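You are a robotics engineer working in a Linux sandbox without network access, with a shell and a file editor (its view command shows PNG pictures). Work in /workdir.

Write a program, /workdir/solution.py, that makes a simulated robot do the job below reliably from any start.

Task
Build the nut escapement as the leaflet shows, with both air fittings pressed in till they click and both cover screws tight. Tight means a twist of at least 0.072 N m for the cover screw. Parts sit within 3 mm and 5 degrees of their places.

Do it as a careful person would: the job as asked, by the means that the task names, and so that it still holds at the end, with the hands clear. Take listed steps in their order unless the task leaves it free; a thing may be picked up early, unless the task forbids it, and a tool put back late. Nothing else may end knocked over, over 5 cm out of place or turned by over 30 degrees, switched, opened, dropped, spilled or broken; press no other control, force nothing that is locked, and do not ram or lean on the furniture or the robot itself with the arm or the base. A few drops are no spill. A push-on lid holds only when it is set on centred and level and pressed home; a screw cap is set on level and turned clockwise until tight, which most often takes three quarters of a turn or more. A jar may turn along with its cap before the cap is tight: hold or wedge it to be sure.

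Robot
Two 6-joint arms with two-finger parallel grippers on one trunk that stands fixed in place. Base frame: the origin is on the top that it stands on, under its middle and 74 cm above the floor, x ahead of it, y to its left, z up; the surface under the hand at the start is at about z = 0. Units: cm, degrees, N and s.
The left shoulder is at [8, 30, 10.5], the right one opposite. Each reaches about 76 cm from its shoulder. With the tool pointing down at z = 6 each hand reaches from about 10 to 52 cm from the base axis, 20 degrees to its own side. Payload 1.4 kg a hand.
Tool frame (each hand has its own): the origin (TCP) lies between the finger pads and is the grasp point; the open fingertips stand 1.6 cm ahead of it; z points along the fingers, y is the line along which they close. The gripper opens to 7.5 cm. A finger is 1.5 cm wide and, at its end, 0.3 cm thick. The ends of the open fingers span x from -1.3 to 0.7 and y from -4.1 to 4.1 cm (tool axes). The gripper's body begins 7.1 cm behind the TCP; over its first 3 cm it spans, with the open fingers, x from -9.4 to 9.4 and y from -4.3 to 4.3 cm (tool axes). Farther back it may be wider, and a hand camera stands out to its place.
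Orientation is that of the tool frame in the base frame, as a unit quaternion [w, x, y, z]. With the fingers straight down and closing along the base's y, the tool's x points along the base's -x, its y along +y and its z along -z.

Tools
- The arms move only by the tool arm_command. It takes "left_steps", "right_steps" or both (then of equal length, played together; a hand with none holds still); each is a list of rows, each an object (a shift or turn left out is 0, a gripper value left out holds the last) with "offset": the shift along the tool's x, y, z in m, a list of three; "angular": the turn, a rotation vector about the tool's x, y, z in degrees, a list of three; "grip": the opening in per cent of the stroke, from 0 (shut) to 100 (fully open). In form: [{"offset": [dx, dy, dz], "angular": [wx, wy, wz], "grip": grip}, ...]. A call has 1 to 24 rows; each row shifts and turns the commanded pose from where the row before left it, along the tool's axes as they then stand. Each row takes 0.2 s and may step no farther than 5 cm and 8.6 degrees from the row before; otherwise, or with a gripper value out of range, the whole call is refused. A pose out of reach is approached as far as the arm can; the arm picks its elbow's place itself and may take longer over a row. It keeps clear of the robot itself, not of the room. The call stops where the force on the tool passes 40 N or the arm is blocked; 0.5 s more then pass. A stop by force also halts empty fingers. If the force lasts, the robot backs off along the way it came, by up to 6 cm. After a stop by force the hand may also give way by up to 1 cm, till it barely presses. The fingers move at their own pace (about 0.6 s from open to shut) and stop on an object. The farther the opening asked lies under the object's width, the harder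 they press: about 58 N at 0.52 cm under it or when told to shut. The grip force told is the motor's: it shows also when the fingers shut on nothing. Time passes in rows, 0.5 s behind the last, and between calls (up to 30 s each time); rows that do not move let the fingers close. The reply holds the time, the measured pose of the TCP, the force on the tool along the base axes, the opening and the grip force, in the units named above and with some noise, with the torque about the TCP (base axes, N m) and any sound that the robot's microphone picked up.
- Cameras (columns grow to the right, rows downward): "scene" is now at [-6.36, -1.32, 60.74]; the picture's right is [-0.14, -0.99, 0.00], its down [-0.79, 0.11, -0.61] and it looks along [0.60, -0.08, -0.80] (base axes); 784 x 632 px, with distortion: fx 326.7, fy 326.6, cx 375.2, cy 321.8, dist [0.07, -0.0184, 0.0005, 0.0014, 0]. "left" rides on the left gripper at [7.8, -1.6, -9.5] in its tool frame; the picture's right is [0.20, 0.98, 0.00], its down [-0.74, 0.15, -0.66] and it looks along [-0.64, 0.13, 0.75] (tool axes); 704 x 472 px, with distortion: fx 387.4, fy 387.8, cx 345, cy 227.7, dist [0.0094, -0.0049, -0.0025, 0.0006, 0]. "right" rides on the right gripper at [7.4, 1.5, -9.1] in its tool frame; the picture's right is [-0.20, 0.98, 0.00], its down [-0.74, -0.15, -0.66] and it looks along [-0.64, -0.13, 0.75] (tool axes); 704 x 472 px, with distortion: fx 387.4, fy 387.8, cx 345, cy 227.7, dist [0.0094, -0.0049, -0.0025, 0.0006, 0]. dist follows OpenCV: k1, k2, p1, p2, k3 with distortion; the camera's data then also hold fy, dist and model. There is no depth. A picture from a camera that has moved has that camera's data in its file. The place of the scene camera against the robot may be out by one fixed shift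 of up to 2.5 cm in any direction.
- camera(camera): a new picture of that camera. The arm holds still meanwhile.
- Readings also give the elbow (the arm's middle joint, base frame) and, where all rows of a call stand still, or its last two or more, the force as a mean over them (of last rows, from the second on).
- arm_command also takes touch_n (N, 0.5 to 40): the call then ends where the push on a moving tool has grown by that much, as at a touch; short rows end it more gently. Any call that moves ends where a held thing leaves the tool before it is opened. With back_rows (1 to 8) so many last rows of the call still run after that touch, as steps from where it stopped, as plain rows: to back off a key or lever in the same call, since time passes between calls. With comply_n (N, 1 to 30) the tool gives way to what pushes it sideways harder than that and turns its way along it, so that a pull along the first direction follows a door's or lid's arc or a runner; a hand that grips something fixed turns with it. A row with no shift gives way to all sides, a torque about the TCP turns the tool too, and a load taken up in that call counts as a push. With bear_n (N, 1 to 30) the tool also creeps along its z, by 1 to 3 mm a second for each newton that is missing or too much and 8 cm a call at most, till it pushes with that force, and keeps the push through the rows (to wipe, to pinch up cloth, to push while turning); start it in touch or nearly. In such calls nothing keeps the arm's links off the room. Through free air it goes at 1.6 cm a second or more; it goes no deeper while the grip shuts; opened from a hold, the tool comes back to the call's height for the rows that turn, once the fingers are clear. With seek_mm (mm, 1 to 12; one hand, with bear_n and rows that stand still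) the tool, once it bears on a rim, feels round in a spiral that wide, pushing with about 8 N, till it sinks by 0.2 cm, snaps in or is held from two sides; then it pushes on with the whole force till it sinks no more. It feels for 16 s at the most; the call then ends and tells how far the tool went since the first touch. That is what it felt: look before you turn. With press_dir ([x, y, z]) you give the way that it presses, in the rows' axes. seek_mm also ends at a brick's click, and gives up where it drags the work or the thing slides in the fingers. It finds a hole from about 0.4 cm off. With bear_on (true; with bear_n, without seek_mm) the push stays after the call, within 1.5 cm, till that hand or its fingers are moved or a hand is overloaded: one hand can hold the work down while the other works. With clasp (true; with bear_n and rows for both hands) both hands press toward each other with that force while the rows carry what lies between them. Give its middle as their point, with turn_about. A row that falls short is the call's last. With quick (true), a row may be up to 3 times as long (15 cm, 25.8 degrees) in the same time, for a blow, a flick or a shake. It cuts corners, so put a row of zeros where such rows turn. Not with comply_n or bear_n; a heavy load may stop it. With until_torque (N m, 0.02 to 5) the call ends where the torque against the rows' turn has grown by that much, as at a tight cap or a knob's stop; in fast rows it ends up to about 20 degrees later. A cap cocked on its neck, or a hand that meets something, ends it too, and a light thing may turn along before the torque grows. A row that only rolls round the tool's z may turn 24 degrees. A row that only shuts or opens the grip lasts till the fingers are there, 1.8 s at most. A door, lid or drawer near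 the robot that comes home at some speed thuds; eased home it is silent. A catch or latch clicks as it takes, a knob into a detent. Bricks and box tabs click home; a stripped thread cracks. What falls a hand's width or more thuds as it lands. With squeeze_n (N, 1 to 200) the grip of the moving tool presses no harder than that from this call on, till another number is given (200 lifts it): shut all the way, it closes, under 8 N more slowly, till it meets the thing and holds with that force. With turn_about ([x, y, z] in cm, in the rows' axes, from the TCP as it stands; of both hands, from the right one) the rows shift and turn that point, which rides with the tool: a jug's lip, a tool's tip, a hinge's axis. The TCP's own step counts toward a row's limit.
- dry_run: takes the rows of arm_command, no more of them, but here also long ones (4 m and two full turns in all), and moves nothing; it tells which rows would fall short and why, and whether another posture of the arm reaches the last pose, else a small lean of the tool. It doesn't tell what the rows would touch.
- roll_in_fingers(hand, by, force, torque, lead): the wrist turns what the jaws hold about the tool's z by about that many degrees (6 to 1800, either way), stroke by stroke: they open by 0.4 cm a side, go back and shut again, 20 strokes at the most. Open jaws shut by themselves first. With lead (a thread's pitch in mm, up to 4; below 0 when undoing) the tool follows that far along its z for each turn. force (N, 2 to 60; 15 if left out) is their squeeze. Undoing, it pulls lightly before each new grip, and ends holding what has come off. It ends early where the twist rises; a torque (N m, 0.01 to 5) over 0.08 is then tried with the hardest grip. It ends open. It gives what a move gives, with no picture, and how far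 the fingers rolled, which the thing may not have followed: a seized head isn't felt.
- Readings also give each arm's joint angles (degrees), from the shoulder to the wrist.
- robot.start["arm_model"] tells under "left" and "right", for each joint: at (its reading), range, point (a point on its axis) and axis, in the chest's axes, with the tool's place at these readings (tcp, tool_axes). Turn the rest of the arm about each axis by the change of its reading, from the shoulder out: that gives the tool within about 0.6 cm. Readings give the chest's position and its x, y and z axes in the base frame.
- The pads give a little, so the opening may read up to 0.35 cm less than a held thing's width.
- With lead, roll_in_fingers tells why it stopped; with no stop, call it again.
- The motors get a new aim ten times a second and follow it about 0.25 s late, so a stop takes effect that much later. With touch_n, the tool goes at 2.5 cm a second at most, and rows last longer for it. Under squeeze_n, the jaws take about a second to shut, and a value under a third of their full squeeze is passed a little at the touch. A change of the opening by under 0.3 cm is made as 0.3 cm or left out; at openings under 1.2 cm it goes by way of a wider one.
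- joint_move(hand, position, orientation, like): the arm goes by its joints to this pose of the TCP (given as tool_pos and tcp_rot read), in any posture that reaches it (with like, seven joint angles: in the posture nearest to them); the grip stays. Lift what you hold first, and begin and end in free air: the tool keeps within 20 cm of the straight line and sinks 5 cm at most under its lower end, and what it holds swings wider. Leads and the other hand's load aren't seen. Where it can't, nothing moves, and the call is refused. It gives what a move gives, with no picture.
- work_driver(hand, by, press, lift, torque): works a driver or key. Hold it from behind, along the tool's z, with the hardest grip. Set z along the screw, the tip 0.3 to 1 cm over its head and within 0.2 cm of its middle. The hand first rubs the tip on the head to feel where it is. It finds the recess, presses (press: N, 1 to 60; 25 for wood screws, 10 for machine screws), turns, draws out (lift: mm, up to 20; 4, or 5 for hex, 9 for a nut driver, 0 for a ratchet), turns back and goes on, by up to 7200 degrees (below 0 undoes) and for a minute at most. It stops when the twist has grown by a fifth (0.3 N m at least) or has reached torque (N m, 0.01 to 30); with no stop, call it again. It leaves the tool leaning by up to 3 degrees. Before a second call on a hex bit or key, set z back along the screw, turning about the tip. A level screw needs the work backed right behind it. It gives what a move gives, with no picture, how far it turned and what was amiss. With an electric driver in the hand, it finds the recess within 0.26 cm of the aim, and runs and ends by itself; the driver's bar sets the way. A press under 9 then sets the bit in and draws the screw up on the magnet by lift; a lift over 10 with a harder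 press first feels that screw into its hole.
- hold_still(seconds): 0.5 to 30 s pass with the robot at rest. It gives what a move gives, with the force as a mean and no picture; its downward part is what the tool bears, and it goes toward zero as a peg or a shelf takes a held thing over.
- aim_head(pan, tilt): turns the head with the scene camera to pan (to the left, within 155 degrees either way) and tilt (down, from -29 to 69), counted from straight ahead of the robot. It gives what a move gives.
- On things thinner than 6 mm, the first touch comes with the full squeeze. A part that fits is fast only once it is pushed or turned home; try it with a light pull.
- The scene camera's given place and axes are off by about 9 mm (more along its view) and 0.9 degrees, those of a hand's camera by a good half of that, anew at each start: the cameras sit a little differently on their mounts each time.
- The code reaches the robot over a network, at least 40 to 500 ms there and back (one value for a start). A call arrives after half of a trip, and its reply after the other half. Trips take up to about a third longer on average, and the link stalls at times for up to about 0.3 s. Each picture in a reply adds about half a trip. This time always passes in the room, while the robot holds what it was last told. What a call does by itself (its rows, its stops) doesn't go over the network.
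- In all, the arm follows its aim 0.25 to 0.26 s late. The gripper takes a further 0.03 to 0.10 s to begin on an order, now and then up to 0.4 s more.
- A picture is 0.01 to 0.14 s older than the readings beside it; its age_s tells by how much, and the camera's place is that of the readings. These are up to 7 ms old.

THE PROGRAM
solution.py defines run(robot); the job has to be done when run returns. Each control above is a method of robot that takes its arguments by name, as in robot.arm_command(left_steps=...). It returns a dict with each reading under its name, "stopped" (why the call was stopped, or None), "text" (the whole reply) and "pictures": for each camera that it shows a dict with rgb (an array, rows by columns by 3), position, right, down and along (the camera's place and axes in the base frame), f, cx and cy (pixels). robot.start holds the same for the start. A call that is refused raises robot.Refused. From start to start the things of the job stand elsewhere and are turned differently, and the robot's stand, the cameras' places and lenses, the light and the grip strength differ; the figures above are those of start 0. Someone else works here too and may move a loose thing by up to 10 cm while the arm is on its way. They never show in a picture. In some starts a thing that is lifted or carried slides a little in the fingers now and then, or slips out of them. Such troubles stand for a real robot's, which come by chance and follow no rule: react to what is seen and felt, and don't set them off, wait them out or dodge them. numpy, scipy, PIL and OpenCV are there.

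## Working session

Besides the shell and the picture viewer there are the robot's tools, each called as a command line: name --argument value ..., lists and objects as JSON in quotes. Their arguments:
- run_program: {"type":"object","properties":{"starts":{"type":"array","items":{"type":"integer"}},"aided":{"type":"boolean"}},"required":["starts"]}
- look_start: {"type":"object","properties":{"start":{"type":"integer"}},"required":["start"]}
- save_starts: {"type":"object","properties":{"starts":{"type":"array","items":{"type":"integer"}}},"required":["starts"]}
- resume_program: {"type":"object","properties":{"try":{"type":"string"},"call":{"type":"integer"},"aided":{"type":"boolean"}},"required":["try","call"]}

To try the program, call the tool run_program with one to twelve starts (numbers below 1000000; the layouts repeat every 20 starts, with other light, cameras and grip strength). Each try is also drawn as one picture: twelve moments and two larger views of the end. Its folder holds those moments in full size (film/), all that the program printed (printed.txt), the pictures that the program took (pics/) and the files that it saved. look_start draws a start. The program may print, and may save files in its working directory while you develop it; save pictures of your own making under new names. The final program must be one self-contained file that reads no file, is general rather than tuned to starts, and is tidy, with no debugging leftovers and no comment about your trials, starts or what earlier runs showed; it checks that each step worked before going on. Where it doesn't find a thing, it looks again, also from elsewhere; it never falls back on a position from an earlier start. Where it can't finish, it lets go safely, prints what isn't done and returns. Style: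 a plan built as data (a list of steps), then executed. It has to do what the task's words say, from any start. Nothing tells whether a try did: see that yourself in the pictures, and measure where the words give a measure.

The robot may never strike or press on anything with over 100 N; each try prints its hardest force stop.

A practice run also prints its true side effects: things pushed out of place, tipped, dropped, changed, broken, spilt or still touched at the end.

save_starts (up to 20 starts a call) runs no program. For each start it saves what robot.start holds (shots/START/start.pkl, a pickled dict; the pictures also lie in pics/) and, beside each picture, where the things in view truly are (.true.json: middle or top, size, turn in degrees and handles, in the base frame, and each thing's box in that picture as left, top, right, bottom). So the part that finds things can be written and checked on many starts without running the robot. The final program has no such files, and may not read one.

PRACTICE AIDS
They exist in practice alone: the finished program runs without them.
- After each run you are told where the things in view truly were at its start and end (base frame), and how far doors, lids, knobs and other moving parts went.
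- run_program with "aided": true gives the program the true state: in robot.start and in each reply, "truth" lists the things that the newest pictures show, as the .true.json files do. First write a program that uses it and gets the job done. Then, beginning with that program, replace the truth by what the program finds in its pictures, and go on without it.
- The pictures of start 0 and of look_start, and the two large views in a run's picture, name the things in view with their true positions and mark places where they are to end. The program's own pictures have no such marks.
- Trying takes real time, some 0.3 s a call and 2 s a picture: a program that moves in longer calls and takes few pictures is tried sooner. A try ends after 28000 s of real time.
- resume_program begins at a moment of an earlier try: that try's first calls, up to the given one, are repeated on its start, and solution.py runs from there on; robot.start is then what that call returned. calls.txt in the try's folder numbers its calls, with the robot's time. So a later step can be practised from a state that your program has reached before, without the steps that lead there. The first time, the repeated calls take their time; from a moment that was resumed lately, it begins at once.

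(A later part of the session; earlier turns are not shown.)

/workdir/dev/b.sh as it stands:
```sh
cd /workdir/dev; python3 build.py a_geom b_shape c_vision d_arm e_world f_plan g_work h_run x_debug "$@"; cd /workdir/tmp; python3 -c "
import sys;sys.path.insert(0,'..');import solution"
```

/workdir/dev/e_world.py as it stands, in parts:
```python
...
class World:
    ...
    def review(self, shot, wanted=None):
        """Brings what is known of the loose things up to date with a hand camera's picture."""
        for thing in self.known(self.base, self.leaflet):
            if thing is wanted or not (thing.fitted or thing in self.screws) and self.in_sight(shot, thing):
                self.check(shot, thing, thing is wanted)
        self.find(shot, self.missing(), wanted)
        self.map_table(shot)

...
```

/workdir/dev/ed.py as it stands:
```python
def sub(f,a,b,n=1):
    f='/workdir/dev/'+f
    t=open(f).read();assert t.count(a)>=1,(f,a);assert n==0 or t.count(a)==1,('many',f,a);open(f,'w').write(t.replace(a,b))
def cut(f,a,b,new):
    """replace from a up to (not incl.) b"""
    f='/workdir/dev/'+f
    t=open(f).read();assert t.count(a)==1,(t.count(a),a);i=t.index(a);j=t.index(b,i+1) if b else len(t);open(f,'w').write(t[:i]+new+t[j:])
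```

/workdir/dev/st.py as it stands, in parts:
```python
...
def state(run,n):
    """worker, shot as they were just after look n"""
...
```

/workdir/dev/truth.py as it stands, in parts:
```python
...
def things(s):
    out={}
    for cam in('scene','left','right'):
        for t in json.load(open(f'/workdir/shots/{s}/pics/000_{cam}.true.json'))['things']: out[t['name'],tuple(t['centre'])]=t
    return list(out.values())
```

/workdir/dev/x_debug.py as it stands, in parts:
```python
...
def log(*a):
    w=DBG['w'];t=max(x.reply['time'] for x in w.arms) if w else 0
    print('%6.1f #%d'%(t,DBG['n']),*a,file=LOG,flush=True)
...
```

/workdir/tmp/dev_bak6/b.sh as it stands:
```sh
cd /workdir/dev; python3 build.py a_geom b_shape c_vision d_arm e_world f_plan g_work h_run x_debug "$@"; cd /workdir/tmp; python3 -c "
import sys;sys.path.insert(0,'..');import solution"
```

```bash
cd /workdir/dev; cat e_world.py | sed -n 1,260p
```

```text
from c_vision import *
from d_arm import *


# ---------------------------------------------------------------------------
# The things of the job
# ---------------------------------------------------------------------------

UPRIGHT, ON_REST = np.eye(4), shift(z=1.2)
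ON_SIDE = [turn(axis, angle) for axis in (Y, X) for angle in (90, -90)]


def raised(poses, height):
    return shift(z=height) @ poses


def lying(shape, tipped):
    return shift(z=-apply(tipped, shape.corners)[:, 2].min()) @ tipped


def in_stance(shape, placed, stance):
    """The pose in that stance that is most like the given one."""
    middle = apply(placed, shape.middle)
    return flat(*middle[:2], yaw=yaw_of(placed @ inverse(stance))) @ shift(*-apply(stance, shape.middle)[:2]) @ stance


def within(point, reach):
    return lambda spot, margin: norm((spot - point)[:2]) < reach + margin


class Thing:
    """'period' is the turn about its own z that changes nothing. 'stances' are its usual ways to lie, 'tips' rare ones.
    It is 'confirmed' once seen from close by, and 'sure' with two of these: seen closely, plainly, from two sides.
    'misses' are the spots where it seemed to be and wasn't."""

    def __init__(self, name, shape, period, stances=(UPRIGHT,), tips=(), stands=True, weight=0.0):
        self.name, self.shape, self.period, self.stands, self.weight = name, shape, period, stands, weight
        self.stances, self.odd_stances = stances, [lying(shape, tip) for tip in tips]
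        self.stable = [UPRIGHT] * stands + [stance for stance in (*stances, *self.odd_stances) if tilt_of(stance) > 80]
        self.pose, self.stance, self.last_spot, self.on_base = None, None, None, None
        self.confirmed, self.sure, self.lifted, self.seen_from, self.misses = False, False, False, None, []

    @property
    def fitted(self):
        return self.on_base is not None

    @property
    def middle(self):
        return apply(self.pose, self.shape.middle)

    @property
    def spot(self):
        """Where it is or was last known to be, if anywhere."""
        return self.last_spot if self.pose is None else self.middle

    @property
    def top(self):
        return apply(self.pose, self.shape.corners)[:, 2].max()

    def guess(self):
        """The pose, set exactly into the stance that it has; a round thing that lies anyhow is rolled like its stance."""
        if self.stance is None and self.period <= 60 and tilt_of(self.pose) > 45:
            return max((self.pose @ turn(Z, angle) for angle in range(0, 360, self.period)), key=lambda rolled: rolled[2, 1])
        return self.pose if self.stance is None else in_stance(self.shape, self.pose, self.stance)

    def nearest_turn(self, placed, other):
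        """Of the poses that are as good for it as 'placed', the one most like the other."""
        turns = [placed @ turn(Z, angle) for angle in range(0, 360, self.period if self.period > 60 else 1)]
        return max(turns, key=lambda turned: np.trace(turned[:3, :3].T @ other[:3, :3]))

    def sink(self, base, depth):
        self.on_base = shift(z=-depth) @ self.on_base
        self.pose = base.pose @ self.on_base

    def forget(self):
        self.last_spot, self.pose, self.on_base = self.spot, None, None
        self.confirmed, self.sure, self.seen_from = False, False, None

    def reject(self, times):
        self.misses += [self.middle] * times if self.pose is not None else []
        self.forget()

    def missed(self, spot, margin=0.0):
        """How often it has been looked for in vain at that spot."""
        return sum(within(each, 3.0)(spot, -margin) for each in self.misses)


def make_things():
    """Large and boldly coloured things come first, so that they can't be taken for the small ones."""
    rail, fitting, screw = strip_shape(1.5, 0.97, [0], "grey"), fitting_shape(), screw_shape()
    on_flat, leaning = [lying(fitting, turn(X, 88))], [turn(Y, angle) for angle in (-11, 11, -22, 22)]
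    things = [Thing("base", base_shape(), 360),
              Thing("leaflet", leaflet_shape(), 360),
              Thing("guide", guide_shape(), 180, tips=ON_SIDE[:1]),
              Thing("driver", driver_shape(), 360),
              Thing("plate", strip_shape(4.8, 0.77, span(1.65), "brass"), 180, (ON_REST, UPRIGHT), leaning[:1], weight=3.9),
              Thing("stand", stand_shape(), 360),
              Thing("holder", holder_shape(), 180),
              Thing("first rail", rail, 180, (ON_REST, UPRIGHT), ON_SIDE[2:3] + leaning[:1], weight=1.0),
              Thing("second rail", rail, 180, (ON_REST, UPRIGHT), ON_SIDE[2:3] + leaning[:1], weight=1.0),
              Thing("cover", cover_shape(), 360, (UPRIGHT, ON_REST), leaning + [turn(X, 15), turn(X, -15)]),
              Thing("plate rest", rest_shape(15.0), 180),
              Thing("cover rest", rest_shape(6.0), 180),
              Thing("shuttle", shuttle_shape(), 360, tips=ON_SIDE[:2]),
              Thing("cylinder", cylinder_shape(), 360, tips=ON_SIDE[:2]),
              Thing("sensor", sensor_shape(), 60, tips=[turn(X, 92)]),
              Thing("first fitting", fitting, 60, on_flat, stands=False),
              Thing("second fitting", fitting, 60, on_flat, stands=False),
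              Thing("first screw", screw, 10, [], [UPRIGHT, turn(X, 87)]),
              Thing("second screw", screw, 10, [], [UPRIGHT, turn(X, 87)])]
    return {thing.name: thing for thing in things}


def arm_shape(arm, with_hand):
    """The mount and the links of an arm in the base frame, on the large side."""
    x, y, z = arm.shoulder
    joints = [frame[:3, 3] for frame in link_frames(arm.shoulder, arm.links())]
    shape = Shape().box((x - 4.5, x + 4.5), (y - 11, y + 11), (0, 0.5), "dark").rod((x, y, 0), (x, y, z + 5), 6.0, "dark")
    for a, b, radius in zip(joints[1:3 + with_hand], joints[2:5], (5.0, 5.5, 4.5)):
        for start, end in itertools.pairwise(np.linspace(a - 3 * unit(b - a), b + 4 * unit(b - a), 4)):
            shape.rod(start, end, radius, "dark")
    return shape.add(hand_shape(round(arm.opening, 1)), arm.true_pose()) if with_hand else shape


# ---------------------------------------------------------------------------
# Keeping track of where the things are
# ---------------------------------------------------------------------------

GRIPPER_BODY_ROW = 385
NEAR = 11.0
LEVEL = spread_of(0.6, 0.6, 0.05, 0.35, 0.35, 6.0)
LOOSE = spread_of(0.6, 0.6, 0.6, 6.0, 6.0, 6.0)
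ANYHOW = spread_of(0.8, 0.8, 0.8, 13.0, 13.0, 8.0)
PROPPED = spread_of(0.4, 0.4, 0.06, 3.0, 3.0, 6.0)
STUCK = spread_of(0.04, 0.04, 0.04, 4.0, 4.0, 20.0)
LEDGES = (0.45, 1.22, 2.22)
FIXED = spread_of(0.03, 0.03, 0.03, 0.1, 0.1, 0.08)
SHAFT = np.linspace((-2.0, 0.0, 1.55), (12.0, 0.0, 1.55), 15)
LEVELS = (0.5, 1.2, 1.8, 2.6, 3.5, 4.4)
TABLE = np.stack(np.meshgrid(np.arange(-2.0, 66.0), np.arange(-75.0, 76.0), [0.0], indexing="ij"), axis=-1)[:, :, 0]


class Shot:
    """A picture from an arm's camera or, with no arm, from the scene camera."""

    def __init__(self, data, mat, errors, arms, arm=None):
        self.picture, self.errors, self.arm, self.stated = Picture(data, mat), errors, arm, stated_pose(data)
        self.screens = []
        if arm:
            self.links, self.picture.blind[GRIPPER_BODY_ROW:] = arm.links(), 1
            self.screens.append((jaws_shape(round(arm.opening, 2)), inverse(arm.camera)))
            if arm.held:
                self.screens.append((arm.held.thing.shape, inverse(arm.camera) @ arm.held.pose))
        for other in arms:
            self.picture.blind |= self.picture.silhouette(arm_shape(other, other is not arm), inverse(self.camera()), 2)
        self.blind = np.max([self.picture.blind] + [self.picture.silhouette(*screen, 2) for screen in self.screens], axis=0)
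        self.slopes = errors.slopes(self.camera)

    def camera(self, values=None):
        values = self.errors.values if values is None else values
        if self.arm:
            return self.arm.true_pose(self.links, values) @ self.arm.camera
        return self.stated @ from_twist(values[ERRORS["scene"]])


class Sighting:
    """The fit of a shape that should lie at the guess, give or take the freedom and the errors."""

    def __init__(self, shot, view, guess, freedom, tries=1, start=None, stance=None, is_base=False):
        self.shot, self.view, self.stance, back = shot, view, stance, inverse(shot.camera())
        self.expected = back @ guess
        self.slopes = -carrier(self.expected) @ shot.slopes
        if is_base:
            self.slopes[:, ERRORS["base"]] = np.eye(6)[:, [0, 1, 5]]
        self.prior = self.slopes @ shot.errors.spread @ self.slopes.T + freedom
        if start is None:
            self.match = best_fit([view], self.expected, self.prior, tries)
        else:
            self.match = fit([view], back @ start, self.expected, self.prior, 0.5 * view.scale(back @ start))
        self.change = twist_of(inverse(self.expected) @ self.match.seen)
        self.inner, self.outer, self.palest = view.colouring(self.match.seen)
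        self.near = view.scale(self.match.seen) > NEAR
        self.score = 0.55 * self.match.support + 0.33 * self.inner + 0.12 * self.outer
        self.merit = self.score * (0.75 + 0.25 * self.match.in_sight)
        coloured = self.inner > 0.4 and (not shot.arm or self.palest > (0.2 if self.near else 0.1))
        self.good = self.score > 0.68 and self.match.support > 0.6 and self.match.in_sight > 0.3 and coloured
        self.clear = self.good and self.score > 0.76 and self.match.support > (0.83 if view.shape.radius > 3 else 0.7)

    @property
    def pose(self):
        return self.shot.camera() @ self.match.seen

    def teach(self):
        self.shot.errors.update(self.slopes, self.prior, self.change, self.match.spread)


def planar(freedom, placed):
    """A spread that is told along the table's axes, in the axes of a thing placed so."""
    return carried(freedom, pose(matrix=placed[:3, :3]))


class World:
    def __init__(self, robot):
        self.robot, self.errors, self.things = robot, Errors(), make_things()
        self.arms = [Arm(robot, side, self.errors) for side in ("left", "right")]
        self.base, self.leaflet, self.base_anchor = self.things["base"], self.things["leaflet"], None
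        self.holder, self.screws = self.things["holder"], [self.things["first screw"], self.things["second screw"]]
        self.mats = {name: mat_tone(data["rgb"]) for name, data in robot.start["pictures"].items()}
        self.bare = np.zeros(TABLE.shape[:2], bool)

    def known(self, *without):
        return [thing for thing in self.things.values() if thing.pose is not None and thing not in without]

    def view(self, shot, thing, placed, *without):
        back = inverse(shot.camera())
        eye, middle = shot.camera()[:3, 3], apply(placed, thing.shape.middle)
        screens = [(other.shape, back @ other.pose) for other in self.known(thing, *without)
                   if norm(np.cross(other.middle - eye, unit(middle - eye))) < other.shape.radius + thing.shape.radius]
        return View(shot.picture, thing.shape, shot.screens + screens)

    def taken(self, shot, *without):
        back = inverse(shot.camera())
        layers = [shot.picture.silhouette(thing.shape, back @ thing.pose, 1) for thing in self.known(*without)]
        return np.max(layers + [shot.blind], axis=0)

    def outlines(self, shot, thing):
        """Marks the edges of the other things."""
        back, layer = inverse(shot.camera()), np.zeros_like(shot.blind)
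        for other in self.known(thing):
            view = self.view(shot, other, other.pose, thing)
            for pixel in view.edges(back @ other.pose)[2]:
                cv2.circle(layer, np.round(pixel).astype(int).tolist(), 1 + round(0.12 * view.scale(back @ other.pose)), 1, -1)
        return layer

    def map_table(self, shot):
        """Notes where the picture shows the bare mat."""
        points = apply(inverse(shot.camera()), TABLE.reshape(-1, 3))
        pixels = shot.picture.project(points)
        shown = shot.picture.shows(pixels) & (shot.picture.at(shot.blind, pixels) == 0) & (points[:, 2] > 0.3 * np.linalg.norm(points, axis=1))
        bare = shot.picture.at(shot.picture.colours[COLOUR_INDEX["mat"]], pixels) > 0.3
        shown &= bare | (shot.picture.at(self.taken(shot), pixels) == 0)
        self.bare = np.where(shown, bare, self.bare.ravel()).reshape(self.bare.shape)

    @property
    def sides(self):
        """How far the mat reaches to the right and to the left, where it meets the wall."""
        ys = TABLE[0, self.bare.sum(axis=0) > 10, 1]
        return ys.min(initial=-45.0), ys.max(initial=60.0)

    def on_table(self, spot, margin):
        right, left = self.sides
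        return 3 - margin < spot[0] < 68 + margin and right + 3 - margin < spot[1] < left - 3 + margin

    def gaps(self, thing, placed):
        """How far each point of a thing placed so is from the table and the other things."""
        points = apply(placed, thing.shape.skin[0])
        others = [other for other in self.known(thing) if norm(other.middle - points[0]) < other.shape.radius + 2 * thing.shape.radius]
        return np.min([points[:, 2] + 0.3] + [other.shape.gap(apply(inverse(other.pose), points)) for other in others], axis=0)

    def clashes(self, thing, sighting):
```

```bash
cd /workdir/dev; sed -n 260,490p e_world.py
```

```text
    def clashes(self, thing, sighting):
        """Whether the sighting puts the thing partly inside another."""
        placed = sighting.pose if sighting.stance is None else in_stance(thing.shape, sighting.pose, sighting.stance)
        return (self.gaps(thing, placed) < -0.25).mean() > 0.1

    def is_screw(self, sighting):
        """The driver's shaft looks like a screw's shank, so a screw has to show its head and lie away from that."""
        seen, eye, driver = sighting.match.seen, sighting.shot.camera()[:3, 3], self.things["driver"]
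        head = fit([View(sighting.shot.picture, screw_head_shape(), sighting.view.screens)], seen, seen, FIXED, 1.5)
        ray = unit(apply(sighting.pose, sighting.view.shape.middle) - eye)
        apart = driver.pose is None or np.linalg.norm(np.cross(apply(driver.pose, SHAFT) - eye, ray), axis=1).min() > 1.3
        return apart and head.support > 0.66 and head.count > 15 and sighting.near and sighting.match.in_sight > 0.7 and sighting.score > 0.78

    def believable(self, thing, sighting):
        fresh = sighting.near and sighting.clear or thing.missed(apply(sighting.pose, thing.shape.middle)) < 2
        return (sighting.good and fresh and (thing not in self.screws or self.is_screw(sighting)) and not self.clashes(thing, sighting)
                and sighting.view.borrowed(sighting.match.seen) < (0.6 if sighting.inner * sighting.outer > 0.8 else 0.45))

    def sight(self, shot, thing, guess, stance):
        """Fits a thing in the stance guessed or, where that is clearly better, lying anyhow."""
        view = self.view(shot, thing, guess)
        best = Sighting(shot, view, guess, LOOSE if stance is None else planar(LEVEL, guess), start=guess, stance=stance)
        if shot.arm and thing.shape.radius > 3 and best.score > 0.5:
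            unfit = stance is None or self.clashes(thing, best)
            loose = Sighting(shot, view, best.pose, LOOSE, 4) if unfit or best.score < 0.88 else best
            best = loose if unfit or loose.merit > best.merit + 0.03 else best
        if best.stance is None:
            height = apply(best.pose, thing.shape.middle)[2]
            stance = min((*thing.stances, *thing.stable), key=lambda each: abs(apply(each, thing.shape.middle)[2] - height)
                         + norm(each[2, :3] - best.pose[2, :3]) * (thing.period > 60))
            guess = in_stance(thing.shape, best.pose, stance)
            level = Sighting(shot, view, guess, planar(LEVEL, guess), start=guess, stance=stance)
            if level.merit > best.merit - 0.03 and surprise(level.change, level.prior) < 30 and not self.clashes(thing, level):
                return level
        return best

    def search(self, shot, thing, allowed, stances):
        """The best sighting of a thing in one of the stances on the allowed part of the table, if there is a good one."""
        search, options = Search(shot.picture, shot.camera(), self.taken(shot, thing), shot.blind), [(0.0, None)]
        for rank, stance in enumerate(stances):
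            period = thing.period if tilt_of(stance) < 1 else 360
            for guess in search.candidates(thing.shape, stance, period, allowed, 4):
                sighting = self.sight(shot, thing, guess, None if 3 < tilt_of(stance) < 80 else stance)
                options.append((self.believable(thing, sighting) * (sighting.merit - 0.02 * (rank > 0)), sighting))
        return max(options, key=lambda option: option[0])[1]

    def search_on_top(self, shot, thing, allowed):
        """The best sighting of a thing that has fallen onto others and lies anyhow, if there is a good one."""
        self.locate_base(shot, False)
        unlike, small = [other for other in self.known() if other.shape is not thing.shape], thing.period <= 60
        search, rough = Search(shot.picture, shot.camera(), self.taken(shot, thing, *unlike), shot.blind, self.outlines(shot, thing)), []
        rolled = [lying(thing.shape, turn(X, angle)) for angle in span(38)[:thing.period // 180] if thing.shape.radius > 5.8]
        on_tip = [(4.6, UPRIGHT)] * (not thing.stands)
        for level, stance in [*itertools.product(LEVELS, thing.stable), *itertools.product((0.0, 1.8), rolled), *on_tip]:
            props = [within(other.middle, other.shape.radius + thing.shape.radius / 2) for other in self.known(thing, self.leaflet)
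                     if other.top > level - 0.3 and within(thing.spot, 12.0)(other.middle, other.shape.radius)]

            def propped(spot, margin):
                return allowed(spot, margin) and any(prop(spot, margin) for prop in props)

            for guess in search.candidates(thing.shape, raised(stance, level), thing.period if stance is UPRIGHT else 360, propped, 2 + 3 * small):
                rough.append(Sighting(shot, self.view(shot, thing, guess), guess, planar(PROPPED, guess) if small else LOOSE, start=guess))
        for _ in range(2):
            rough = sorted(rough, key=lambda each: -each.merit - 0.1 * self.believable(thing, each))[:3]
            rough += [Sighting(shot, each.view, each.pose, planar(4 * PROPPED, each.pose) if small else ANYHOW, 10)
                      for each in rough if not each.clear]
        return max((each for each in rough if each.near and (each.clear or each.match.support > 0.77) and self.believable(thing, each)
                    and self.gaps(thing, each.pose).min() < (0.6 if small else 1.0)), key=lambda each: each.merit, default=None)

    def seek(self, shot, thing, allowed, wanted, best=None):
        """Searches for a thing as it usually lies and, if it is wanted, in rarer and rarer ways till it shows clearly."""
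        searches = [(0.02, self.search, thing.stances), (0.06, self.search, thing.odd_stances), (0.04, self.search_on_top)]
        if thing in self.screws and self.in_holder(shot, thing):
            return
        for lead, search, *stances in searches[:1 + wanted * (1 + bool(shot.arm and thing.lifted))]:
            other = None if best and best.clear else search(shot, thing, allowed, *stances)
            if other and not (best and best.merit + lead > other.merit):
                best = other
        if best:
            self.accept(thing, best)
        else:
            thing.reject(wanted or not thing.confirmed)

    def accept(self, thing, sighting):
        if sighting.shot.arm and sighting.stance is not None and sighting.score > 0.85 and thing.shape.radius > 3:
            sighting.teach()
        eye, way = sighting.shot.camera()[:3, 3], 9.0 if thing.pose is None else norm(thing.middle - apply(sighting.pose, thing.shape.middle))
        again = way < 1.2 and thing.seen_from is not None and (thing.sure or norm(eye - thing.seen_from) > 4.0)
        plain = sighting.clear and sighting.match.in_sight > 0.45 and sighting.stance is not None
        thing.sure = bool(sighting.shot.arm) and sighting.near + again + plain >= 2
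        thing.pose, thing.stance, thing.confirmed = sighting.pose, sighting.stance, sighting.near
        thing.seen_from = eye if sighting.shot.arm else None
        if thing.stance is None and thing.period <= 60 and tilt_of(thing.pose) > 60:
            self.bring_to_rest(thing, sighting.shot)
        if thing is self.holder and way > 0.7:
            for screw, hole in zip(self.screws, self.holes()):
                screw.pose = screw.pose if screw.lifted else hole

    def bring_to_rest(self, thing, shot):
        """A picture hardly tells how far off a small thing is; it lies where it first touches something."""
        ray = unit(thing.middle - shot.camera()[:3, 3])
        for placed in (shift(*ray * distance) @ thing.pose for distance in np.arange(-1.0, 1.2, 0.05)):
            if self.gaps(thing, placed).min() < 0.02 or apply(placed, thing.shape.corners)[:, 2].min() < 0:
                thing.pose = placed
                break

    def holes(self):
        return [self.holder.pose @ shift(x, 0, 0.45) for x in span(2.2)]

    def in_holder(self, shot, screw):
        """Whether the picture shows the screw standing in the holder."""
        if self.holder.pose is not None and self.in_sight(shot, self.holder):
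            self.check(shot, self.holder, False)
        if self.holder.pose is not None and shot.arm:
            for hole in sorted(self.holes(), key=lambda each: 0 if screw.spot is None else norm(each[:3, 3] - screw.spot)):
                claimed = any(norm((other.pose - hole)[:3, 3]) < 1.0 for other in self.known(screw) if other in self.screws)
                stands, placed = (False, None) if claimed else self.shows(shot, screw, hole, 0.55)
                if stands:
                    screw.pose, screw.stance, screw.confirmed, screw.sure = placed, None, False, True
                    return True
        return False

    def check(self, shot, thing, wanted=True):
        """Looks whether a thing is still about where it was, and forgets it if not."""
        if thing.fitted:
            return self.locate_base(shot) and self.locate_fitted(shot, thing)
        sighting = self.sight(shot, thing, thing.guess(), thing.stance) if thing.confirmed else None
        self.seek(shot, thing, within(thing.middle, 3.0), wanted, sighting if sighting and self.believable(thing, sighting) else None)

    def in_sight(self, shot, thing):
        seen = inverse(shot.camera()) @ thing.pose
        view = self.view(shot, thing, thing.pose)
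        return view.scale(seen) > NEAR and view.edges(seen)[4] > 0.45

    def missing(self):
        held = [arm.held.thing for arm in self.arms if arm.held]
        return [thing for thing in self.things.values() if thing.pose is None and thing not in held]

    def find(self, shot, things, wanted=None):
        """Searches the whole picture, but from afar not the spots where a closer look has missed the thing."""
        for thing in things:
            def allowed(spot, margin):
                return self.on_table(spot, margin) and bool(shot.arm or not thing.missed(spot, margin))

            if thing is wanted or thing not in self.screws:
                self.seek(shot, thing, allowed, thing is wanted)

    def review(self, shot, wanted=None):
        """Brings what is known of the loose things up to date with a hand camera's picture."""
        for thing in self.known(self.base, self.leaflet):
            if thing is wanted or not (thing.fitted or thing in self.screws) and self.in_sight(shot, thing):
                self.check(shot, thing, thing is wanted)
        self.find(shot, self.missing(), wanted)
        self.map_table(shot)

    def blank_spots(self):
        """Points to look at: those with the most table about them that is neither bare nor known come first."""
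        blank = ~self.bare
        for thing in self.known():
            blank &= np.linalg.norm(TABLE - thing.middle, axis=2) > thing.shape.radius + 1
        spots = [np.array([x, self.base.middle[1] + y, 0.0]) for x in (16, 32, 47) for y in (-36, -18, 0, 18, 36)]
        return sorted(spots, key=lambda spot: -(blank & (np.abs(TABLE - spot).max(axis=2) < 9)).sum())

    # -- The base and what is on it -------------------------------------------

    def anchor_base(self, sighting):
        self.base_anchor = flat(*sighting.pose[:2, 3], yaw=yaw_of(sighting.pose))
        self.errors.values[ERRORS["base"]] = 0.0
        self.errors.loosen("base", (4.0, 4.0, 5.0))
        self.take_base(self.sight_base(sighting.shot, sighting.pose))

    def base_guess(self):
        x, y, yaw = self.errors.values[ERRORS["base"]]
        return self.base_anchor @ flat(x, y, yaw=yaw)

    def sight_base(self, shot, start=None):
        guess = self.base_guess()
        return Sighting(shot, self.view(shot, self.base, guess), guess, FIXED, 1, start, is_base=True)

    def take_base(self, sighting):
        sighting.teach()
        self.base.pose = sighting.pose if sighting.shot.arm else self.base_guess()
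        for thing in self.known():
            thing.pose = self.base.pose @ thing.on_base if thing.fitted else thing.pose

    def locate_base(self, shot, aimed_at=True):
        sighting = self.sight_base(shot)
        if aimed_at and (sighting.match.support < 0.72 or norm(sighting.change[:3]) > 0.8):
            search = Search(shot.picture, shot.camera(), shot.blind, shot.blind)
            starts = search.candidates(self.base.shape, UPRIGHT, 360, within(self.base.middle, 9.0), 4)
            sighting = max([sighting] + [self.sight_base(shot, start) for start in starts], key=lambda each: each.merit)
        found = sighting.match.support > 0.55 if aimed_at else sighting.match.support > 0.75 and sighting.match.count > 80
        if found:
            self.take_base(sighting)
        return found

    def locate_fitted(self, shot, thing):
        """Measures where within its play a fitted thing lies."""
        view = self.view(shot, thing, thing.pose)
        match = best_fit([view], inverse(shot.camera()) @ thing.pose, spread_of(0.04, 0.04, 0.02, 0.1, 0.1, 0.5))
        if match.support > 0.6:
            self.fix(thing, shot.camera() @ match.seen)

    def fix(self, thing, placed):
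        thing.pose, thing.on_base = placed, inverse(self.base.pose) @ placed

    def shows(self, shot, thing, seat, least=0.71):
        """Whether the picture shows the thing in that seat, and else where near it; None if it isn't there."""
        view, back = self.view(shot, thing, seat), inverse(shot.camera())
        snug, loose = (best_fit([view], back @ seat, spread, tries) for spread, tries in
                       ((spread_of(0.05, 0.05, 0.03, 0.3, 0.3, 0.6 if thing.period > 60 else 20), 3),
                        (spread_of(0.2, 0.2, 0.6, 4.0, 4.0, 4.0 if thing.period > 60 else 20), 8)))
        if snug.support > max(loose.support - 0.1, least) and norm(twist_of(inverse(back @ seat) @ snug.seen)[:3]) < 0.22:
            return True, shot.camera() @ snug.seen
        return False, shot.camera() @ loose.seen if loose.support > 0.7 and view.colouring(loose.seen)[0] > 0.5 else None

    def is_stuck(self, shot, screw, seat):
        """Whether the picture shows the screw hanging askew on one of the ledges in its hole."""
        view, back = self.view(shot, screw, seat), inverse(shot.camera())
        matches = [best_fit([view], back @ raised(seat, height), carried(STUCK, shift(z=height - 2.4)), 8) for height in LEDGES]
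        return any(match.support > 0.75 and match.count > 25 for match in matches)

    def sits(self, shot, thing, seats):
        """Whether the picture shows the thing in one of the seats; if so it counts as fitted."""
        seat = seats[0] if thing.pose is None else max(seats, key=lambda each: np.trace(each[:3, :3].T @ thing.pose[:3, :3]))
        fits, placed = self.shows(shot, thing, seat)
        thing.forget()
        thing.pose, thing.stance, thing.confirmed = placed, None, placed is not None
        if fits:
            self.fix(thing, placed)
        return fits
```

```bash
cd /workdir/dev; sed -n 305,535p g_work.py; cat st.py
```

```text
        if arm:
            spot = self.planner.better_hold(arm, *self.goal(step))
            if spot is None:
                return arm
            self.set_down(arm, spot)
        for _ in range(4):
            spot = self.take(thing, *self.goal(step))
            if spot is None:
                return self.holder()
            self.set_down(self.holder(), spot)
        raise Setback(f"no grasp takes the {thing.name} to its seat")

    def goal(self, step):
        """The poses in which the thing is let go, and how far above them it has to be held first."""
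        return raised(self.seats(step), step.drop), step.entry - step.drop + 0.8

    def seats(self, step):
        """The poses in which the thing is in its place."""
        world, period = self.world, self.world.things[step.thing].period
        host = world.base.pose @ world.things[step.host].on_base if step.host else world.base.pose
        return np.array([host @ flat(*step.seat, yaw) for yaw in range(0, 360, period if period > 60 else 10)])

    def choose_seat(self, arm, step, seats):
        held, seats_let_go = arm.held, raised(seats, step.drop)
        cost, index = self.planner.seat_cost(Room(self.world, arm), held.thing, held.grasp(arm), seats_let_go, self.goal(step)[1])
        if cost == math.inf:
            raise Setback(f"the {step.thing} can't be seated as it is held")
        return seats[index]

    def sight_seat(self, arm, step, seat):
        """Measures the held thing and its seat in one picture; the seat is turned as it suits the hand."""
        shot, held, tool = self.look(arm), arm.held, seat @ inverse(arm.held.pose)
        settled = held.settled
        held.measure(shot)
        if held.swung:
            raise Setback(f"the {step.thing} has swung out of sight in the fingers")
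        if not self.world.locate_base(shot):
            raise Setback("the base isn't where it was")
        if step.host:
            self.world.locate_fitted(shot, self.world.things[step.host])
        seat = held.thing.nearest_turn(self.seats(step)[0], tool @ held.pose)
        return seat if held.settled is settled else self.choose_seat(arm, step, seat[None])

    def height_over(self, arm, seat):
        return (arm.true_pose() @ arm.held.pose)[2, 3] - seat[2, 3]

    def enter(self, arm, step):
        """Starts the held thing onto its pins or into its hole. Returns its seat."""
        held, seat = arm.held, self.choose_seat(arm, step, self.seats(step))
        tool = raised(seat, step.drop) @ inverse(held.pose)
        self.trying = [(arm, arm.links_for(tool))]
        across = unit(tool[:3, 1] * (1, 1, 0))
        along = np.cross(across, Z) * (1 if tool[:3, 2] @ np.cross(across, Z) > 0 else -1)
        leaning = rotation(np.cross(Z, along) * step.lean)

        def placed(height, aside, tipped=leaning):
            return pose(seat[:3, 3] + aside + (step.entry + height) * Z, tipped @ seat[:3, :3])

        self.carry(arm, placed(1.0, 0.0))
        tolerance = np.array([step.slack, step.slack, 0.12, 0.8, 0.8, math.degrees(step.slack / held.thing.shape.radius) + 0.1])
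        askew = False
        for attempt, offset in enumerate(PECKS):
            looking = askew or attempt % 4 == 0
            aside = 2 * step.slack * np.array(offset) @ (along, across) + self.world.base.pose[:3, :3] @ step.aside
            for look in range(3 if looking else 1):
                if looking:
                    seat = self.sight_seat(arm, step, seat)
                meeting = arm.links_for(placed(0.01 * step.lean - 0.05, aside - 0.015 * step.lean * along) @ inverse(held.pose))
                point = held.pose[:3, 3]
                sinking = -np.eye(6)[1] / joint_effects(arm.shoulder, meeting, apply(tool_pose(arm.shoulder, meeting), point))[2, 1]
                ready = arm.true_pose(meeting - 0.35 * sinking)
                far = norm(arm.miss(ready, point)[:3])
                if far > 0.4:
                    self.insist(arm, arm.glide(raised(ready, 0.08), 0.5))
                arm.trim(ready, point, tolerance, 6)
                self.insist(arm, True)
                if look and far < 0.2:
                    break
            if norm(arm.miss(ready, point)[:3]) > 0.5:
                raise Setback(f"the {step.thing} doesn't get over its place")
            start = arm.links()
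            for drops in np.split(np.linspace(0.15, 0.9, 6), [4] * (held.thing in self.world.screws)):
                self.insist(arm, arm.follow([start + sinking * drop for drop in drops], rest=2)[0])
                askew = not step.lean and norm(arm.miss(ready, point)[:2]) > 0.28
                if askew and self.height_over(arm, seat) > step.entry - 0.15:
                    break
            if step.lean:
                self.insist(arm, arm.glide(placed(-0.5, aside + 0.25 * along) @ inverse(held.pose), 0.1, free=False))
                self.insist(arm, arm.glide(placed(-0.9, aside, np.eye(3)) @ inverse(held.pose), 0.5, free=False))
                seat, askew = self.sight_seat(arm, step, seat), True
            if self.height_over(arm, seat) < step.entry - (0.4 if step.lean else 0.3):
                return seat
            if attempt % 4 == 1:
                self.feel_rim(arm, step, seat)
            self.insist(arm, arm.follow([arm.links() - 0.5 * sinking] * bool(step.lean) + [start], rest=2)[0])
        raise Setback(f"the {step.thing} doesn't go in")

    def feel_rim(self, arm, step, seat):
        """A picture hardly tells how far off a thin thing is, but the height at which it rests on its hole's rim does."""
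        held, excess = arm.held, self.height_over(arm, seat) - step.entry + 0.1
        if held.thing.period <= 60 and not step.lean and 0.17 < abs(excess) < 0.7:
            ray = (held.pose - arm.camera)[:3, 3]
            held.pose = held.settled = shift(*ray * excess / -(arm.true_pose()[2, :3] @ ray)) @ held.pose

    def lower(self, arm, step, seat):
        """Takes the held thing down to where it is let go, bit by bit, and rocks it where it binds."""
        goal, pushes = raised(seat, step.drop) @ inverse(arm.held.pose), [0.25, 0.25, 0.5, 0.5, 0.9, 1.4]
        for _ in range(16):
            target = max(self.height_over(arm, seat) - step.drop - 0.8, -0.12)
            self.insist(arm, arm.glide(raised(goal, target), 0.35, free=False))
            height = self.height_over(arm, seat) - step.drop
            if height < 0.15 or not pushes:
                break
            if norm(arm.miss(goal, arm.held.pose[:3, 3])[:2]) > 0.55:
                raise Setback(f"the {step.thing} slides off its place")
            if height > target + 0.27:
                middles = [arm.links_near(raised(goal, height - pushes.pop(0)))] * len(ROCKING)
                if arm.held.thing in self.world.screws and len(pushes) < 5 and height + step.drop < step.entry - 0.6:
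                    self.insist(arm, arm.glide(raised(goal, height + 0.4), 0.35, free=False))
                    middles[:9] = np.linspace(arm.links_near(raised(goal, height + 0.1)), middles[-1], 9)
                self.insist(arm, arm.follow(middles + ROCKING)[0])
        if height + step.drop > max(step.entry - 0.7, 0.5):
            self.feel_rim(arm, step, seat)
            raise Setback(f"the {step.thing} doesn't go down")

    def confirm(self, arm, step):
        """Lets go and looks whether the thing sits in its place."""
        if arm.held:
            self.let_go(arm)
        arm.grip(STROKE)
        shot = self.look(arm)
        self.world.locate_base(shot)
        if not self.world.sits(shot, self.world.things[step.thing], self.seats(step)):
            raise Setback(f"the {step.thing} doesn't sit in its place")

    def look_at_seat(self, step):
        """A thing that was lost or let go near its seat counts as fitted if two of three pictures show it there."""
        world, thing, seats, votes = self.world, self.world.things[step.thing], self.seats(step), []
        if thing.spot is not None and norm((thing.spot - seats[0, :3, 3])[:2]) < 5:
            for roll in VIEW_ROLLS:
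                shot = self.look_at(seats[0, :3, 3], 18.0, roll=roll)
                usable = bool(shot and world.locate_base(shot))
                votes.append(usable and world.sits(shot, thing, self.seats(step)))
                self.stuck |= usable and thing in world.screws and world.is_stuck(shot, thing, self.seats(step)[0])
                if votes.count(votes[-1]) == 2:
                    break
            if thing.fitted and not votes[-1]:
                thing.forget()

    # -- The steps --------------------------------------------------------------

    def put_on(self, step):
        if self.world.things[step.thing].fitted:
            return
        arm = self.fetch(step)
        self.lower(arm, step, self.enter(arm, step))
        self.confirm(arm, step)

    def slide_in(self, step):
        """Lowers the thing along the side of its channel, well off the stop, and then slides it up against that."""
        if self.world.things[step.thing].fitted:
            return
        arm = self.fetch(step)
        seat = self.enter(arm, step)
        axes, goal = self.world.base.pose[:3, :3], seat @ inverse(arm.held.pose)
        self.lower(arm, step, shift(*axes @ (0.2, 0.4, 0)) @ seat)
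        for beyond in (0.4, 0.7, 1.0):
            self.insist(arm, arm.glide(shift(*axes @ (0.05, -beyond, 0.03)) @ goal, 0.15, free=False))
            if arm.miss(goal, PAD)[:3] @ axes[:, 1] > 0.13:
                break
        self.confirm(arm, step)

    def press_in(self, step):
        """Stands a fitting in its hole, grips it anew from above and presses till it clicks."""
        thing, spent = self.world.things[step.thing], []
        if not thing.fitted and not self.heard("snap"):
            arm = self.fetch(step)
            self.enter(arm, step)
            self.confirm(arm, step)
        while not self.heard("snap"):
            grasp = len(spent) < 3 and self.planner.from_above(thing, round_grips(1.9, 1.15), spent)
            if not grasp:
                raise Setback(f"the {thing.name} doesn't click")
            arm, goal = grasp.arm, thing.pose @ grasp.tool
            self.trying = [(arm, arm.links_for(goal))]
            self.go(arm, Room(self.world, arm).hover(goal))
            if not self.close_on(thing, grasp):
                raise Setback(f"the {thing.name} has moved")
            spent.append(arm.true_pose()[:3, 1])
            self.press(arm)
            self.confirm(arm, step)
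        if not thing.fitted:
            self.world.fix(thing, self.seats(step)[0])

    def press(self, arm):
        """Presses the held thing straight down, harder and harder, till it clicks."""
        start = arm.links()
        give = arm.give(start, arm.held.pose[:3, 3])
        for low, high in itertools.pairwise((0, 8, 14, 18, 22, 26, 31)):
            self.insist(arm, arm.follow([start + force * give for force in np.linspace(low, high, 4)[1:]], rest=2)[0])
            if self.heard("snap"):
                break
        self.insist(arm, arm.follow([start + force * give for force in np.linspace(high, 2.0, 5)[1:]])[0])

    def screw_in(self, step):
        """Stands a screw in its hole and tightens it."""
        thing = self.world.things[step.thing]
        if not thing.fitted and self.stuck:
            self.straighten(step)
        elif not thing.fitted:
            arm = self.fetch(step)
            self.lower(arm, step, self.enter(arm, step))
            self.confirm(arm, step)
        self.tighten(step)

    def hover_over_screw(self, step):
        """Takes a hand over the screw. Returns the arm, its turn in one stroke and the stroke's poses at any height."""
        arm, yaws = self.planner.stroke(self.seats(step)[0, :3, 3] + (SHANK - THREAD) * Z)
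        if arm is None:
            raise Setback(f"there is no room to turn the {step.thing}")

        def circle(height):
            return circling(self.seats(step)[0, :3, 3] + (SHANK - THREAD + height) * Z, yaws)

        self.go(arm, Room(self.world, arm).hover(circle(0.0)[0]), STROKE)
        return arm, yaws[0] - yaws[-1], circle

    def straighten(self, step):
        """Pinches a screw that hangs askew in its hole from one side after another, till it drops."""
        thing = self.world.things[step.thing]
        thing.forget()
from dbg import *
from h_run import *
class Rob:
    def __init__(s,start): s.start=start
_start=pickle.load(open('/workdir/shots/0/start.pkl','rb'))
def state(run,n):
    """worker, shot as they were just after look n"""
    d=pickle.load(open(glob.glob(f'/workdir/runs/{run}*')[0]+f'/s{n:03d}.pkl','rb'));s=d['state']
    k=Worker(Rob(_start));w=k.world
    w.errors.values,w.errors.spread,w.base_anchor,w.mats,w.bare=s['values'],s['spread'],s['anchor'],s['mats'],s['bare']
    for n_,(p,st,ob,c,ls,*lf) in s['things'].items():
        t=w.things[n_];t.pose,t.stance,t.on_base,t.confirmed,t.last_spot=p,st,ob,c,ls;t.lifted=bool(lf and lf[0]) or ob is not None
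    for a,(q,pl,op,cam,h,sh) in zip(w.arms,s['arms']):
        a.joints,a.play,a.opening,a.camera,a.shoulder=q,pl,op,cam,sh;a.aim=q.copy();a.reading=tool_pose(sh,q)
        if h:
            g=Grip((0,0,0),X,1);g.__dict__.update(h[3]);a.held=Held(w.things[h[0]],g,h[1]);a.held.settled=h[2]
    pic=dict(d['pic']);pic['rgb']=cv2.imdecode(pic['rgb'],1)
    arm={'left':w.arms[0],'right':w.arms[1]}.get(d['cam'])
    return k,Shot(pic,w.mats[d['cam']],w.errors,w.arms,arm)
```

```bash
cd /workdir/dev; python3 - <<'E'
from ed import *
sub('e_world.py',"thing.sure = bool(sighting.shot.arm) and sighting.near + again + plain >= 2","thing.sure = bool(sighting.shot.arm) and np.count_nonzero([sighting.near, again, plain]) >= 2")
E
cat > t88.py <<'E'
from st import *
import re,sys
for run in sys.argv[1:]:
    d=glob.glob(f'/workdir/runs/{run}*')[0];out=[]
    for l in open(d+'/log.txt'):
        m=re.match(r'\s*[\d.]+ #(\d+)\s+plan ((?:first |second )?\w+) ',l)
        if m:
            k,shot=state(run,int(m[1]));t=k.world.things[m[2]];k.world.review(shot,t);out.append((m[2][:9],int(t.sure)))
    print(run,out)
E
(python3 t88.py 033_start88 033_start91 & python3 t88.py 033_start82 033_start85; wait) 2>&1 | cut -c1-600; diff ../tmp/dev_bak5/g_work.py g_work.py | grep -c .; diff ../tmp/dev_bak5/f_plan.py f_plan.py;diff ../tmp/dev_bak5/d_arm.py d_arm.py
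```

```text
033_start88 [('plate', 1), ('first rai', 1), ('second ra', 1), ('guide', 1), ('shuttle', 1), ('shuttle', 1), ('shuttle', 0), ('cylinder', 1), ('first fit', 1), ('first fit', 1), ('second fi', 1), ('second fi', 1), ('cover', 1), ('first scr', 1), ('second sc', 1), ('sensor', 1)]
033_start91 [('plate', 1), ('plate', 0), ('plate', 0), ('first rai', 1), ('second ra', 1), ('guide', 1), ('guide', 1), ('shuttle', 1), ('cylinder', 1), ('first fit', 0), ('first fit', 0), ('first fit', 1), ('second fi', 1), ('second fi', 1), ('cover', 0), ('first scr', 1), ('second sc', 1), ('sensor', 1)]
033_start82 [('plate', 1), ('first rai', 1), ('second ra', 1), ('guide', 1), ('guide', 1), ('shuttle', 1), ('cylinder', 1), ('first fit', 1), ('second fi', 1), ('second fi', 1), ('cover', 0), ('first scr', 1), ('second sc', 1), ('sensor', 1)]
033_start85 [('plate', 1), ('plate', 0), ('plate', 0), ('first rai', 1), ('second ra', 1), ('guide', 1), ('shuttle', 1), ('cylinder', 1), ('first fit', 1), ('second fi', 1), ('second fi', 1), ('cover', 1), ('first scr', 1), ('second sc', 1), ('sensor', 1)]
126
118c118
< ONTO_EDGE = shift(z=2.4) @ turn(X, 2) @ shift(z=-2.4) @ turn(Z, 30)
---
> ONTO_EDGE = shift(z=2.55) @ turn(X, 2) @ shift(z=-2.4) @ turn(Z, 30)
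218c218,219
<         """The cost of the best of the seats for that grasp, and its index. A slim thing is hard to aim from the side."""
---
>         """The cost of the best of the seats for that grasp, and its index. A slim thing is hard to aim if it is held
>         from the side or seen from its end."""
223c224,225
<             costs += 40.0 * (tools[:, 2, 2] > -0.85) + 40.0 * (tools[:, 2, 2] > -0.58)
---
>             slant = angle_between((grasp.holding @ grasp.arm.camera)[:3, 3] - thing.shape.middle, Z)
>             costs += 40.0 * (tools[:, 2, 2] > -0.85) + 40.0 * (tools[:, 2, 2] > -0.58) + 0.25 * max(30.0 - slant, 0.0)
250,251c252,255
<         if cost < 8.0 or held.swung:
<             return self.way_back(arm) if held.swung else None
---
>         if held.swung or held.failures > 1:
>             return self.way_back(arm)
>         if cost < 8.0:
>             return None
282c286
<     def stroke(self, thing, point):
---
>     def stroke(self, point):
```

```bash
cd /workdir/dev; diff ../tmp/dev_bak5/g_work.py g_work.py | cut -c1-200 | head -120; cat fake.py | head -70
```

```text
18c18
<         self.swung = False
---
>         self.swung, self.failures = False, 0
37,38c37,38
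<             sideways = abs(unit(expected[:3, 3]) @ expected[:3, 2]) < 0.55
<             lead = 0.035 + 0.1 * sideways if self.thing.period < 60 else 0.04 + 5 / match.count
---
>             unclear = abs(unit(expected[:3, 3]) @ expected[:3, 2]) < 0.55 or firm.count < 43
>             lead = 0.035 + 0.1 * unclear if self.thing.period < 60 else 0.04 + 5 / match.count
51c51
<         self.planner, self.arms, self.trying = Planner(self.world), self.world.arms, []
---
>         self.planner, self.arms, self.trying, self.stuck = Planner(self.world), self.world.arms, [], False
54c54
<         self.planner.failed, self.planner.reluctance, self.trying = [], 0.0, []
---
>         self.planner.failed, self.planner.reluctance, self.trying, self.stuck = [], 0.0, [], False
394c394,395
<             if self.height_over(arm, seat) < step.entry - (0.45 if step.lean else 0.3):
---
>                 seat, askew = self.sight_seat(arm, step, seat), True
>             if self.height_over(arm, seat) < step.entry - (0.4 if step.lean else 0.3):
420,422c421,425
<                 middle = arm.links_near(raised(goal, height - pushes.pop(0)))
<                 rocking = [middle + (0, 0, 0, 1.2 * math.cos(angle), 1.2 * math.sin(angle), 0) for angle in np.arange(12) * np.pi / 3]
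<                 self.insist(arm, arm.follow(rocking + [middle])[0])
---
>                 middles = [arm.links_near(raised(goal, height - pushes.pop(0)))] * len(ROCKING)
>                 if arm.held.thing in self.world.screws and len(pushes) < 5 and height + step.drop < step.entry - 0.6:
>                     self.insist(arm, arm.glide(raised(goal, height + 0.4), 0.35, free=False))
>                     middles[:9] = np.linspace(arm.links_near(raised(goal, height + 0.1)), middles[-1], 9)
>                 self.insist(arm, arm.follow(middles + ROCKING)[0])
429,430c432,433
<         thing = arm.held.thing
<         self.let_go(arm)
---
>         if arm.held:
>             self.let_go(arm)
434c437
<         if not self.world.sits(shot, thing, self.seats(step)):
---
>         if not self.world.sits(shot, self.world.things[step.thing], self.seats(step)):
443c446,448
<                 votes.append(bool(shot and world.locate_base(shot) and world.sits(shot, thing, self.seats(step))))
---
>                 usable = bool(shot and world.locate_base(shot))
>                 votes.append(usable and world.sits(shot, thing, self.seats(step)))
>                 self.stuck |= usable and thing in world.screws and world.is_stuck(shot, thing, self.seats(step)[0])
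464c469
<         axes = self.world.base.pose[:3, :3]
---
>         axes, goal = self.world.base.pose[:3, :3], seat @ inverse(arm.held.pose)
466c471,474
<         self.insist(arm, arm.glide(shift(*axes @ (0.05, -0.4, 0.03)) @ seat @ inverse(arm.held.pose), 0.15, free=False))
---
>         for beyond in (0.4, 0.7, 1.0):
>             self.insist(arm, arm.glide(shift(*axes @ (0.05, -beyond, 0.03)) @ goal, 0.15, free=False))
>             if arm.miss(goal, PAD)[:3] @ axes[:, 1] > 0.13:
>                 break
502,504c510,514
<         """Stands a screw in its hole and turns it with the fingertips till it is down and they feel it tight."""
<         world, thing = self.world, self.world.things[step.thing]
<         if not thing.fitted:
---
>         """Stands a screw in its hole and tightens it."""
>         thing = self.world.things[step.thing]
>         if not thing.fitted and self.stuck:
>             self.straighten(step)
>         elif not thing.fitted:
508c518,522
<         arm, yaws = self.planner.stroke(thing, self.seats(step)[0, :3, 3] + (SHANK - THREAD) * Z)
---
>         self.tighten(step)
> 
>     def hover_over_screw(self, step):
>         """Takes a hand over the screw. Returns the arm, its turn in one stroke and the stroke's poses at any height."""
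>         arm, yaws = self.planner.stroke(self.seats(step)[0, :3, 3] + (SHANK - THREAD) * Z)
510c524
<             raise Setback(f"there is no room to turn the {thing.name}")
---
>             raise Setback(f"there is no room to turn the {step.thing}")
515c529,556
<         self.go(arm, Room(world, arm).hover(circle(0.0)[0]), STROKE)
---
>         self.go(arm, Room(self.world, arm).hover(circle(0.0)[0]), STROKE)
>         return arm, yaws[0] - yaws[-1], circle
> 
>     def straighten(self, step):
>         """Pinches a screw that hangs askew in its hole from one side after another, till it drops."""
>         thing = self.world.things[step.thing]
>         thing.forget()
>         thing.last_spot = self.seats(step)[0, :3, 3]
>         arm, _, circle = self.hover_over_screw(step)
>         self.insist(arm, arm.glide(circle(3.8)[0]))
>         self.world.locate_base(self.look(arm))
>         tools = circle(1.0)
>         self.insist(arm, arm.glide(tools[0], 0.7, 3.2))
>         for tool in tools[np.arange(6) * 11 % len(tools)]:
>             self.insist(arm, arm.travel([arm.links_near(tool)]))
>             arm.trim(tool, PAD, np.array([0.08, 0.08, 0.12, 1.5, 1.5, 5.0]), 3)
>             arm.grip(0.0)
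>             dropped = arm.grip(0.0) and arm.opening < 0.3
>             arm.grip(3.2)
>             if dropped:
>                 break
>         self.rise(arm)
>         self.confirm(arm, step)
> 
>     def tighten(self, step):
>         """Turns the screw with the fingertips till it is down and they feel it tight."""
>         world, thing = self.world, self.world.things[step.thing]
>         arm, sweep, circle = self.hover_over_screw(step)
538c579
<                 thing.sink(world.base, min(left, PITCH * (yaws[0] - yaws[-1]) / 360))
---
>                 thing.sink(world.base, min(left, PITCH * sweep / 360))
577c618
<         self.trying, arm = [], self.holder()
---
# control-flow smoke test: ideal kinematic robot, vision replaced by beliefs
from t17 import *
import h_run,g_work,random
from h_run import *
class Fake:
    class Refused(Exception): pass
    def __init__(s,st):
        s.start=st;s.t=0;s.P={};s.op={'left':7.5,'right':7.5};s.width=0;s.say='';s.mz=.05;s.calls=0;s.slip=0
        for k in s.op:
            w,x,y,z=st[k+'_tcp_rot'];s.P[k]=pose(st[k+'_tool_pos'],Rotation.from_quat([x,y,z,w]).as_matrix())
        s.cam={k:inverse(s.P[k])@stated_pose(st['pictures'][k]) for k in s.op}
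    def reply(s,stopped=None):
        r={'time':s.t,'stopped':stopped,'text':'x '+s.say};s.say='';s.calls+=1
        for k,o in(('left',1),('right',-1)):
            P=s.P[k];x,y,z,w=Rotation.from_matrix(P[:3,:3]).as_quat();q=joint_angles(s.sh[k],P);q[[0,4,5]]*=-o;q[4]+=90
            r.update({k+'_tool_pos':P[:3,3].tolist(),k+'_tcp_rot':[w,x,y,z],k+'_joint angles':np.insert(q,2,0),k+'_opening':s.op[k],k+'_wrist_force':[0,0,0],k+'_moment':[0,0,s.mz]})
        return r
    def arm_command(s,**a):
        for k in s.op:
            rows=a.get(k+'_steps',());assert len(rows)<=24
            for row in rows:
                assert norm(row['offset'])<=.05 and norm(row['angular'])<=8.6,row
                s.P[k]=s.P[k]@from_twist(np.r_[np.array(row['offset'])*100,row['angular']]);s.t+=.2
                if 'grip' in row: s.op[k]=max(row['grip']*.075,s.width*(row['grip']<5))
            if rows and any(x.held and x.side==k for x in s.w.arms) and random.random()<s.slip: s.op[k]=0;return s.reply('left the tool')
        s.t+=.8;return s.reply()
    def joint_move(s,hand,position,orientation):
        w,x,y,z=orientation;s.P[hand]=pose(position,Rotation.from_quat([x,y,z,w]).as_matrix());return s.reply()
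    def dry_run(s,**a): return {'text':'every row is in reach'}
    def aim_head(s,**a): return s.reply()
    def camera(s,camera):
        p=dict(s.start['pictures'][camera])
        if camera!='scene':
            C=s.P[camera]@s.cam[camera];p.update(position=C[:3,3],right=C[:3,0],down=C[:3,1],along=C[:3,2])
        return {'pictures':{camera:p},'text':''}
import d_arm
d_arm.FRICTION_LAG[:]=.001;d_arm.AZIMUTH_PLAY=0.
def go(lay,slip=0):
    R=Fake(pickle.load(open(f'/workdir/shots/{lay}/start.pkl','rb')));R.slip=slip;B=build(lay)
    for n,t in B.things.items():
        if t.pose is None and n.split()[-1] in GRIPS: t.pose,t.stance=flat(20,B.base.pose[1,3]-14)@t.stable[0],t.stable[0]
    def survey(k,step):
        R.w=w=k.world;R.sh={a.side:a.shoulder for a in w.arms}
        for n,t in B.things.items(): w.things[n].pose,w.things[n].stance=t.pose,t.stance
        bare(w);k.park()
    PLAN[0].skill=survey
    def review(w,shot,wanted=None):
        if wanted.pose is None: wanted.pose,wanted.stance=flat(20,w.base.pose[1,3]-14,0,random.random()*360)@wanted.stable[0],wanted.stable[0]
        wanted.confirmed=wanted.sure=True;bare(w)
    World.review=review;World.check=lambda *a:None;World.locate_base=lambda *a:True;World.locate_fitted=lambda *a:None
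    World.shows=lambda w,shot,th,seat,l=0:(True,seat) if th.pose is not None else (False,None);Held.measure=lambda *a:None
    if not hasattr(Worker,'_c'): Worker._c,Worker._p,Worker._t=Worker.close_on,Worker.press,Worker.twist
    def close_on(k,th,g): R.width=g.grip.width;return k._c(th,g)
    def press(k,arm): R.say='heard: snap';k._p(arm)
    def twist(k,arm,tools):
        R.width=.88;R.mz=.25 if arm.opening<1 else .05;return k._t(arm,tools)
    Worker.close_on,Worker.press,Worker.twist=close_on,press,twist
    g_work.log=lambda *a:None;g_work.DBG={'screw':lambda *a:0}
    t0=time.time();run(R);print(lay,'t',round(R.t),'calls',R.calls,'cpu %.0f'%(time.time()-t0),flush=True)
if __name__=='__main__':
    for a in sys.argv[2:]: go(int(a),float(sys.argv[1]))
```

```bash
cd /workdir/dev; python3 fake.py 0 3 2>&1 | tail -2; sh b.sh; cp e_world.py ../tmp/dev_bak6/; grep -c count_nonzero ../solution.py; rm -f /workdir/runs/034_*/s*.pkl /workdir/runs/034_*/o*.jpg
```

```text
The escapement is built.
3 t 1094 calls 545 cpu 27
1
```

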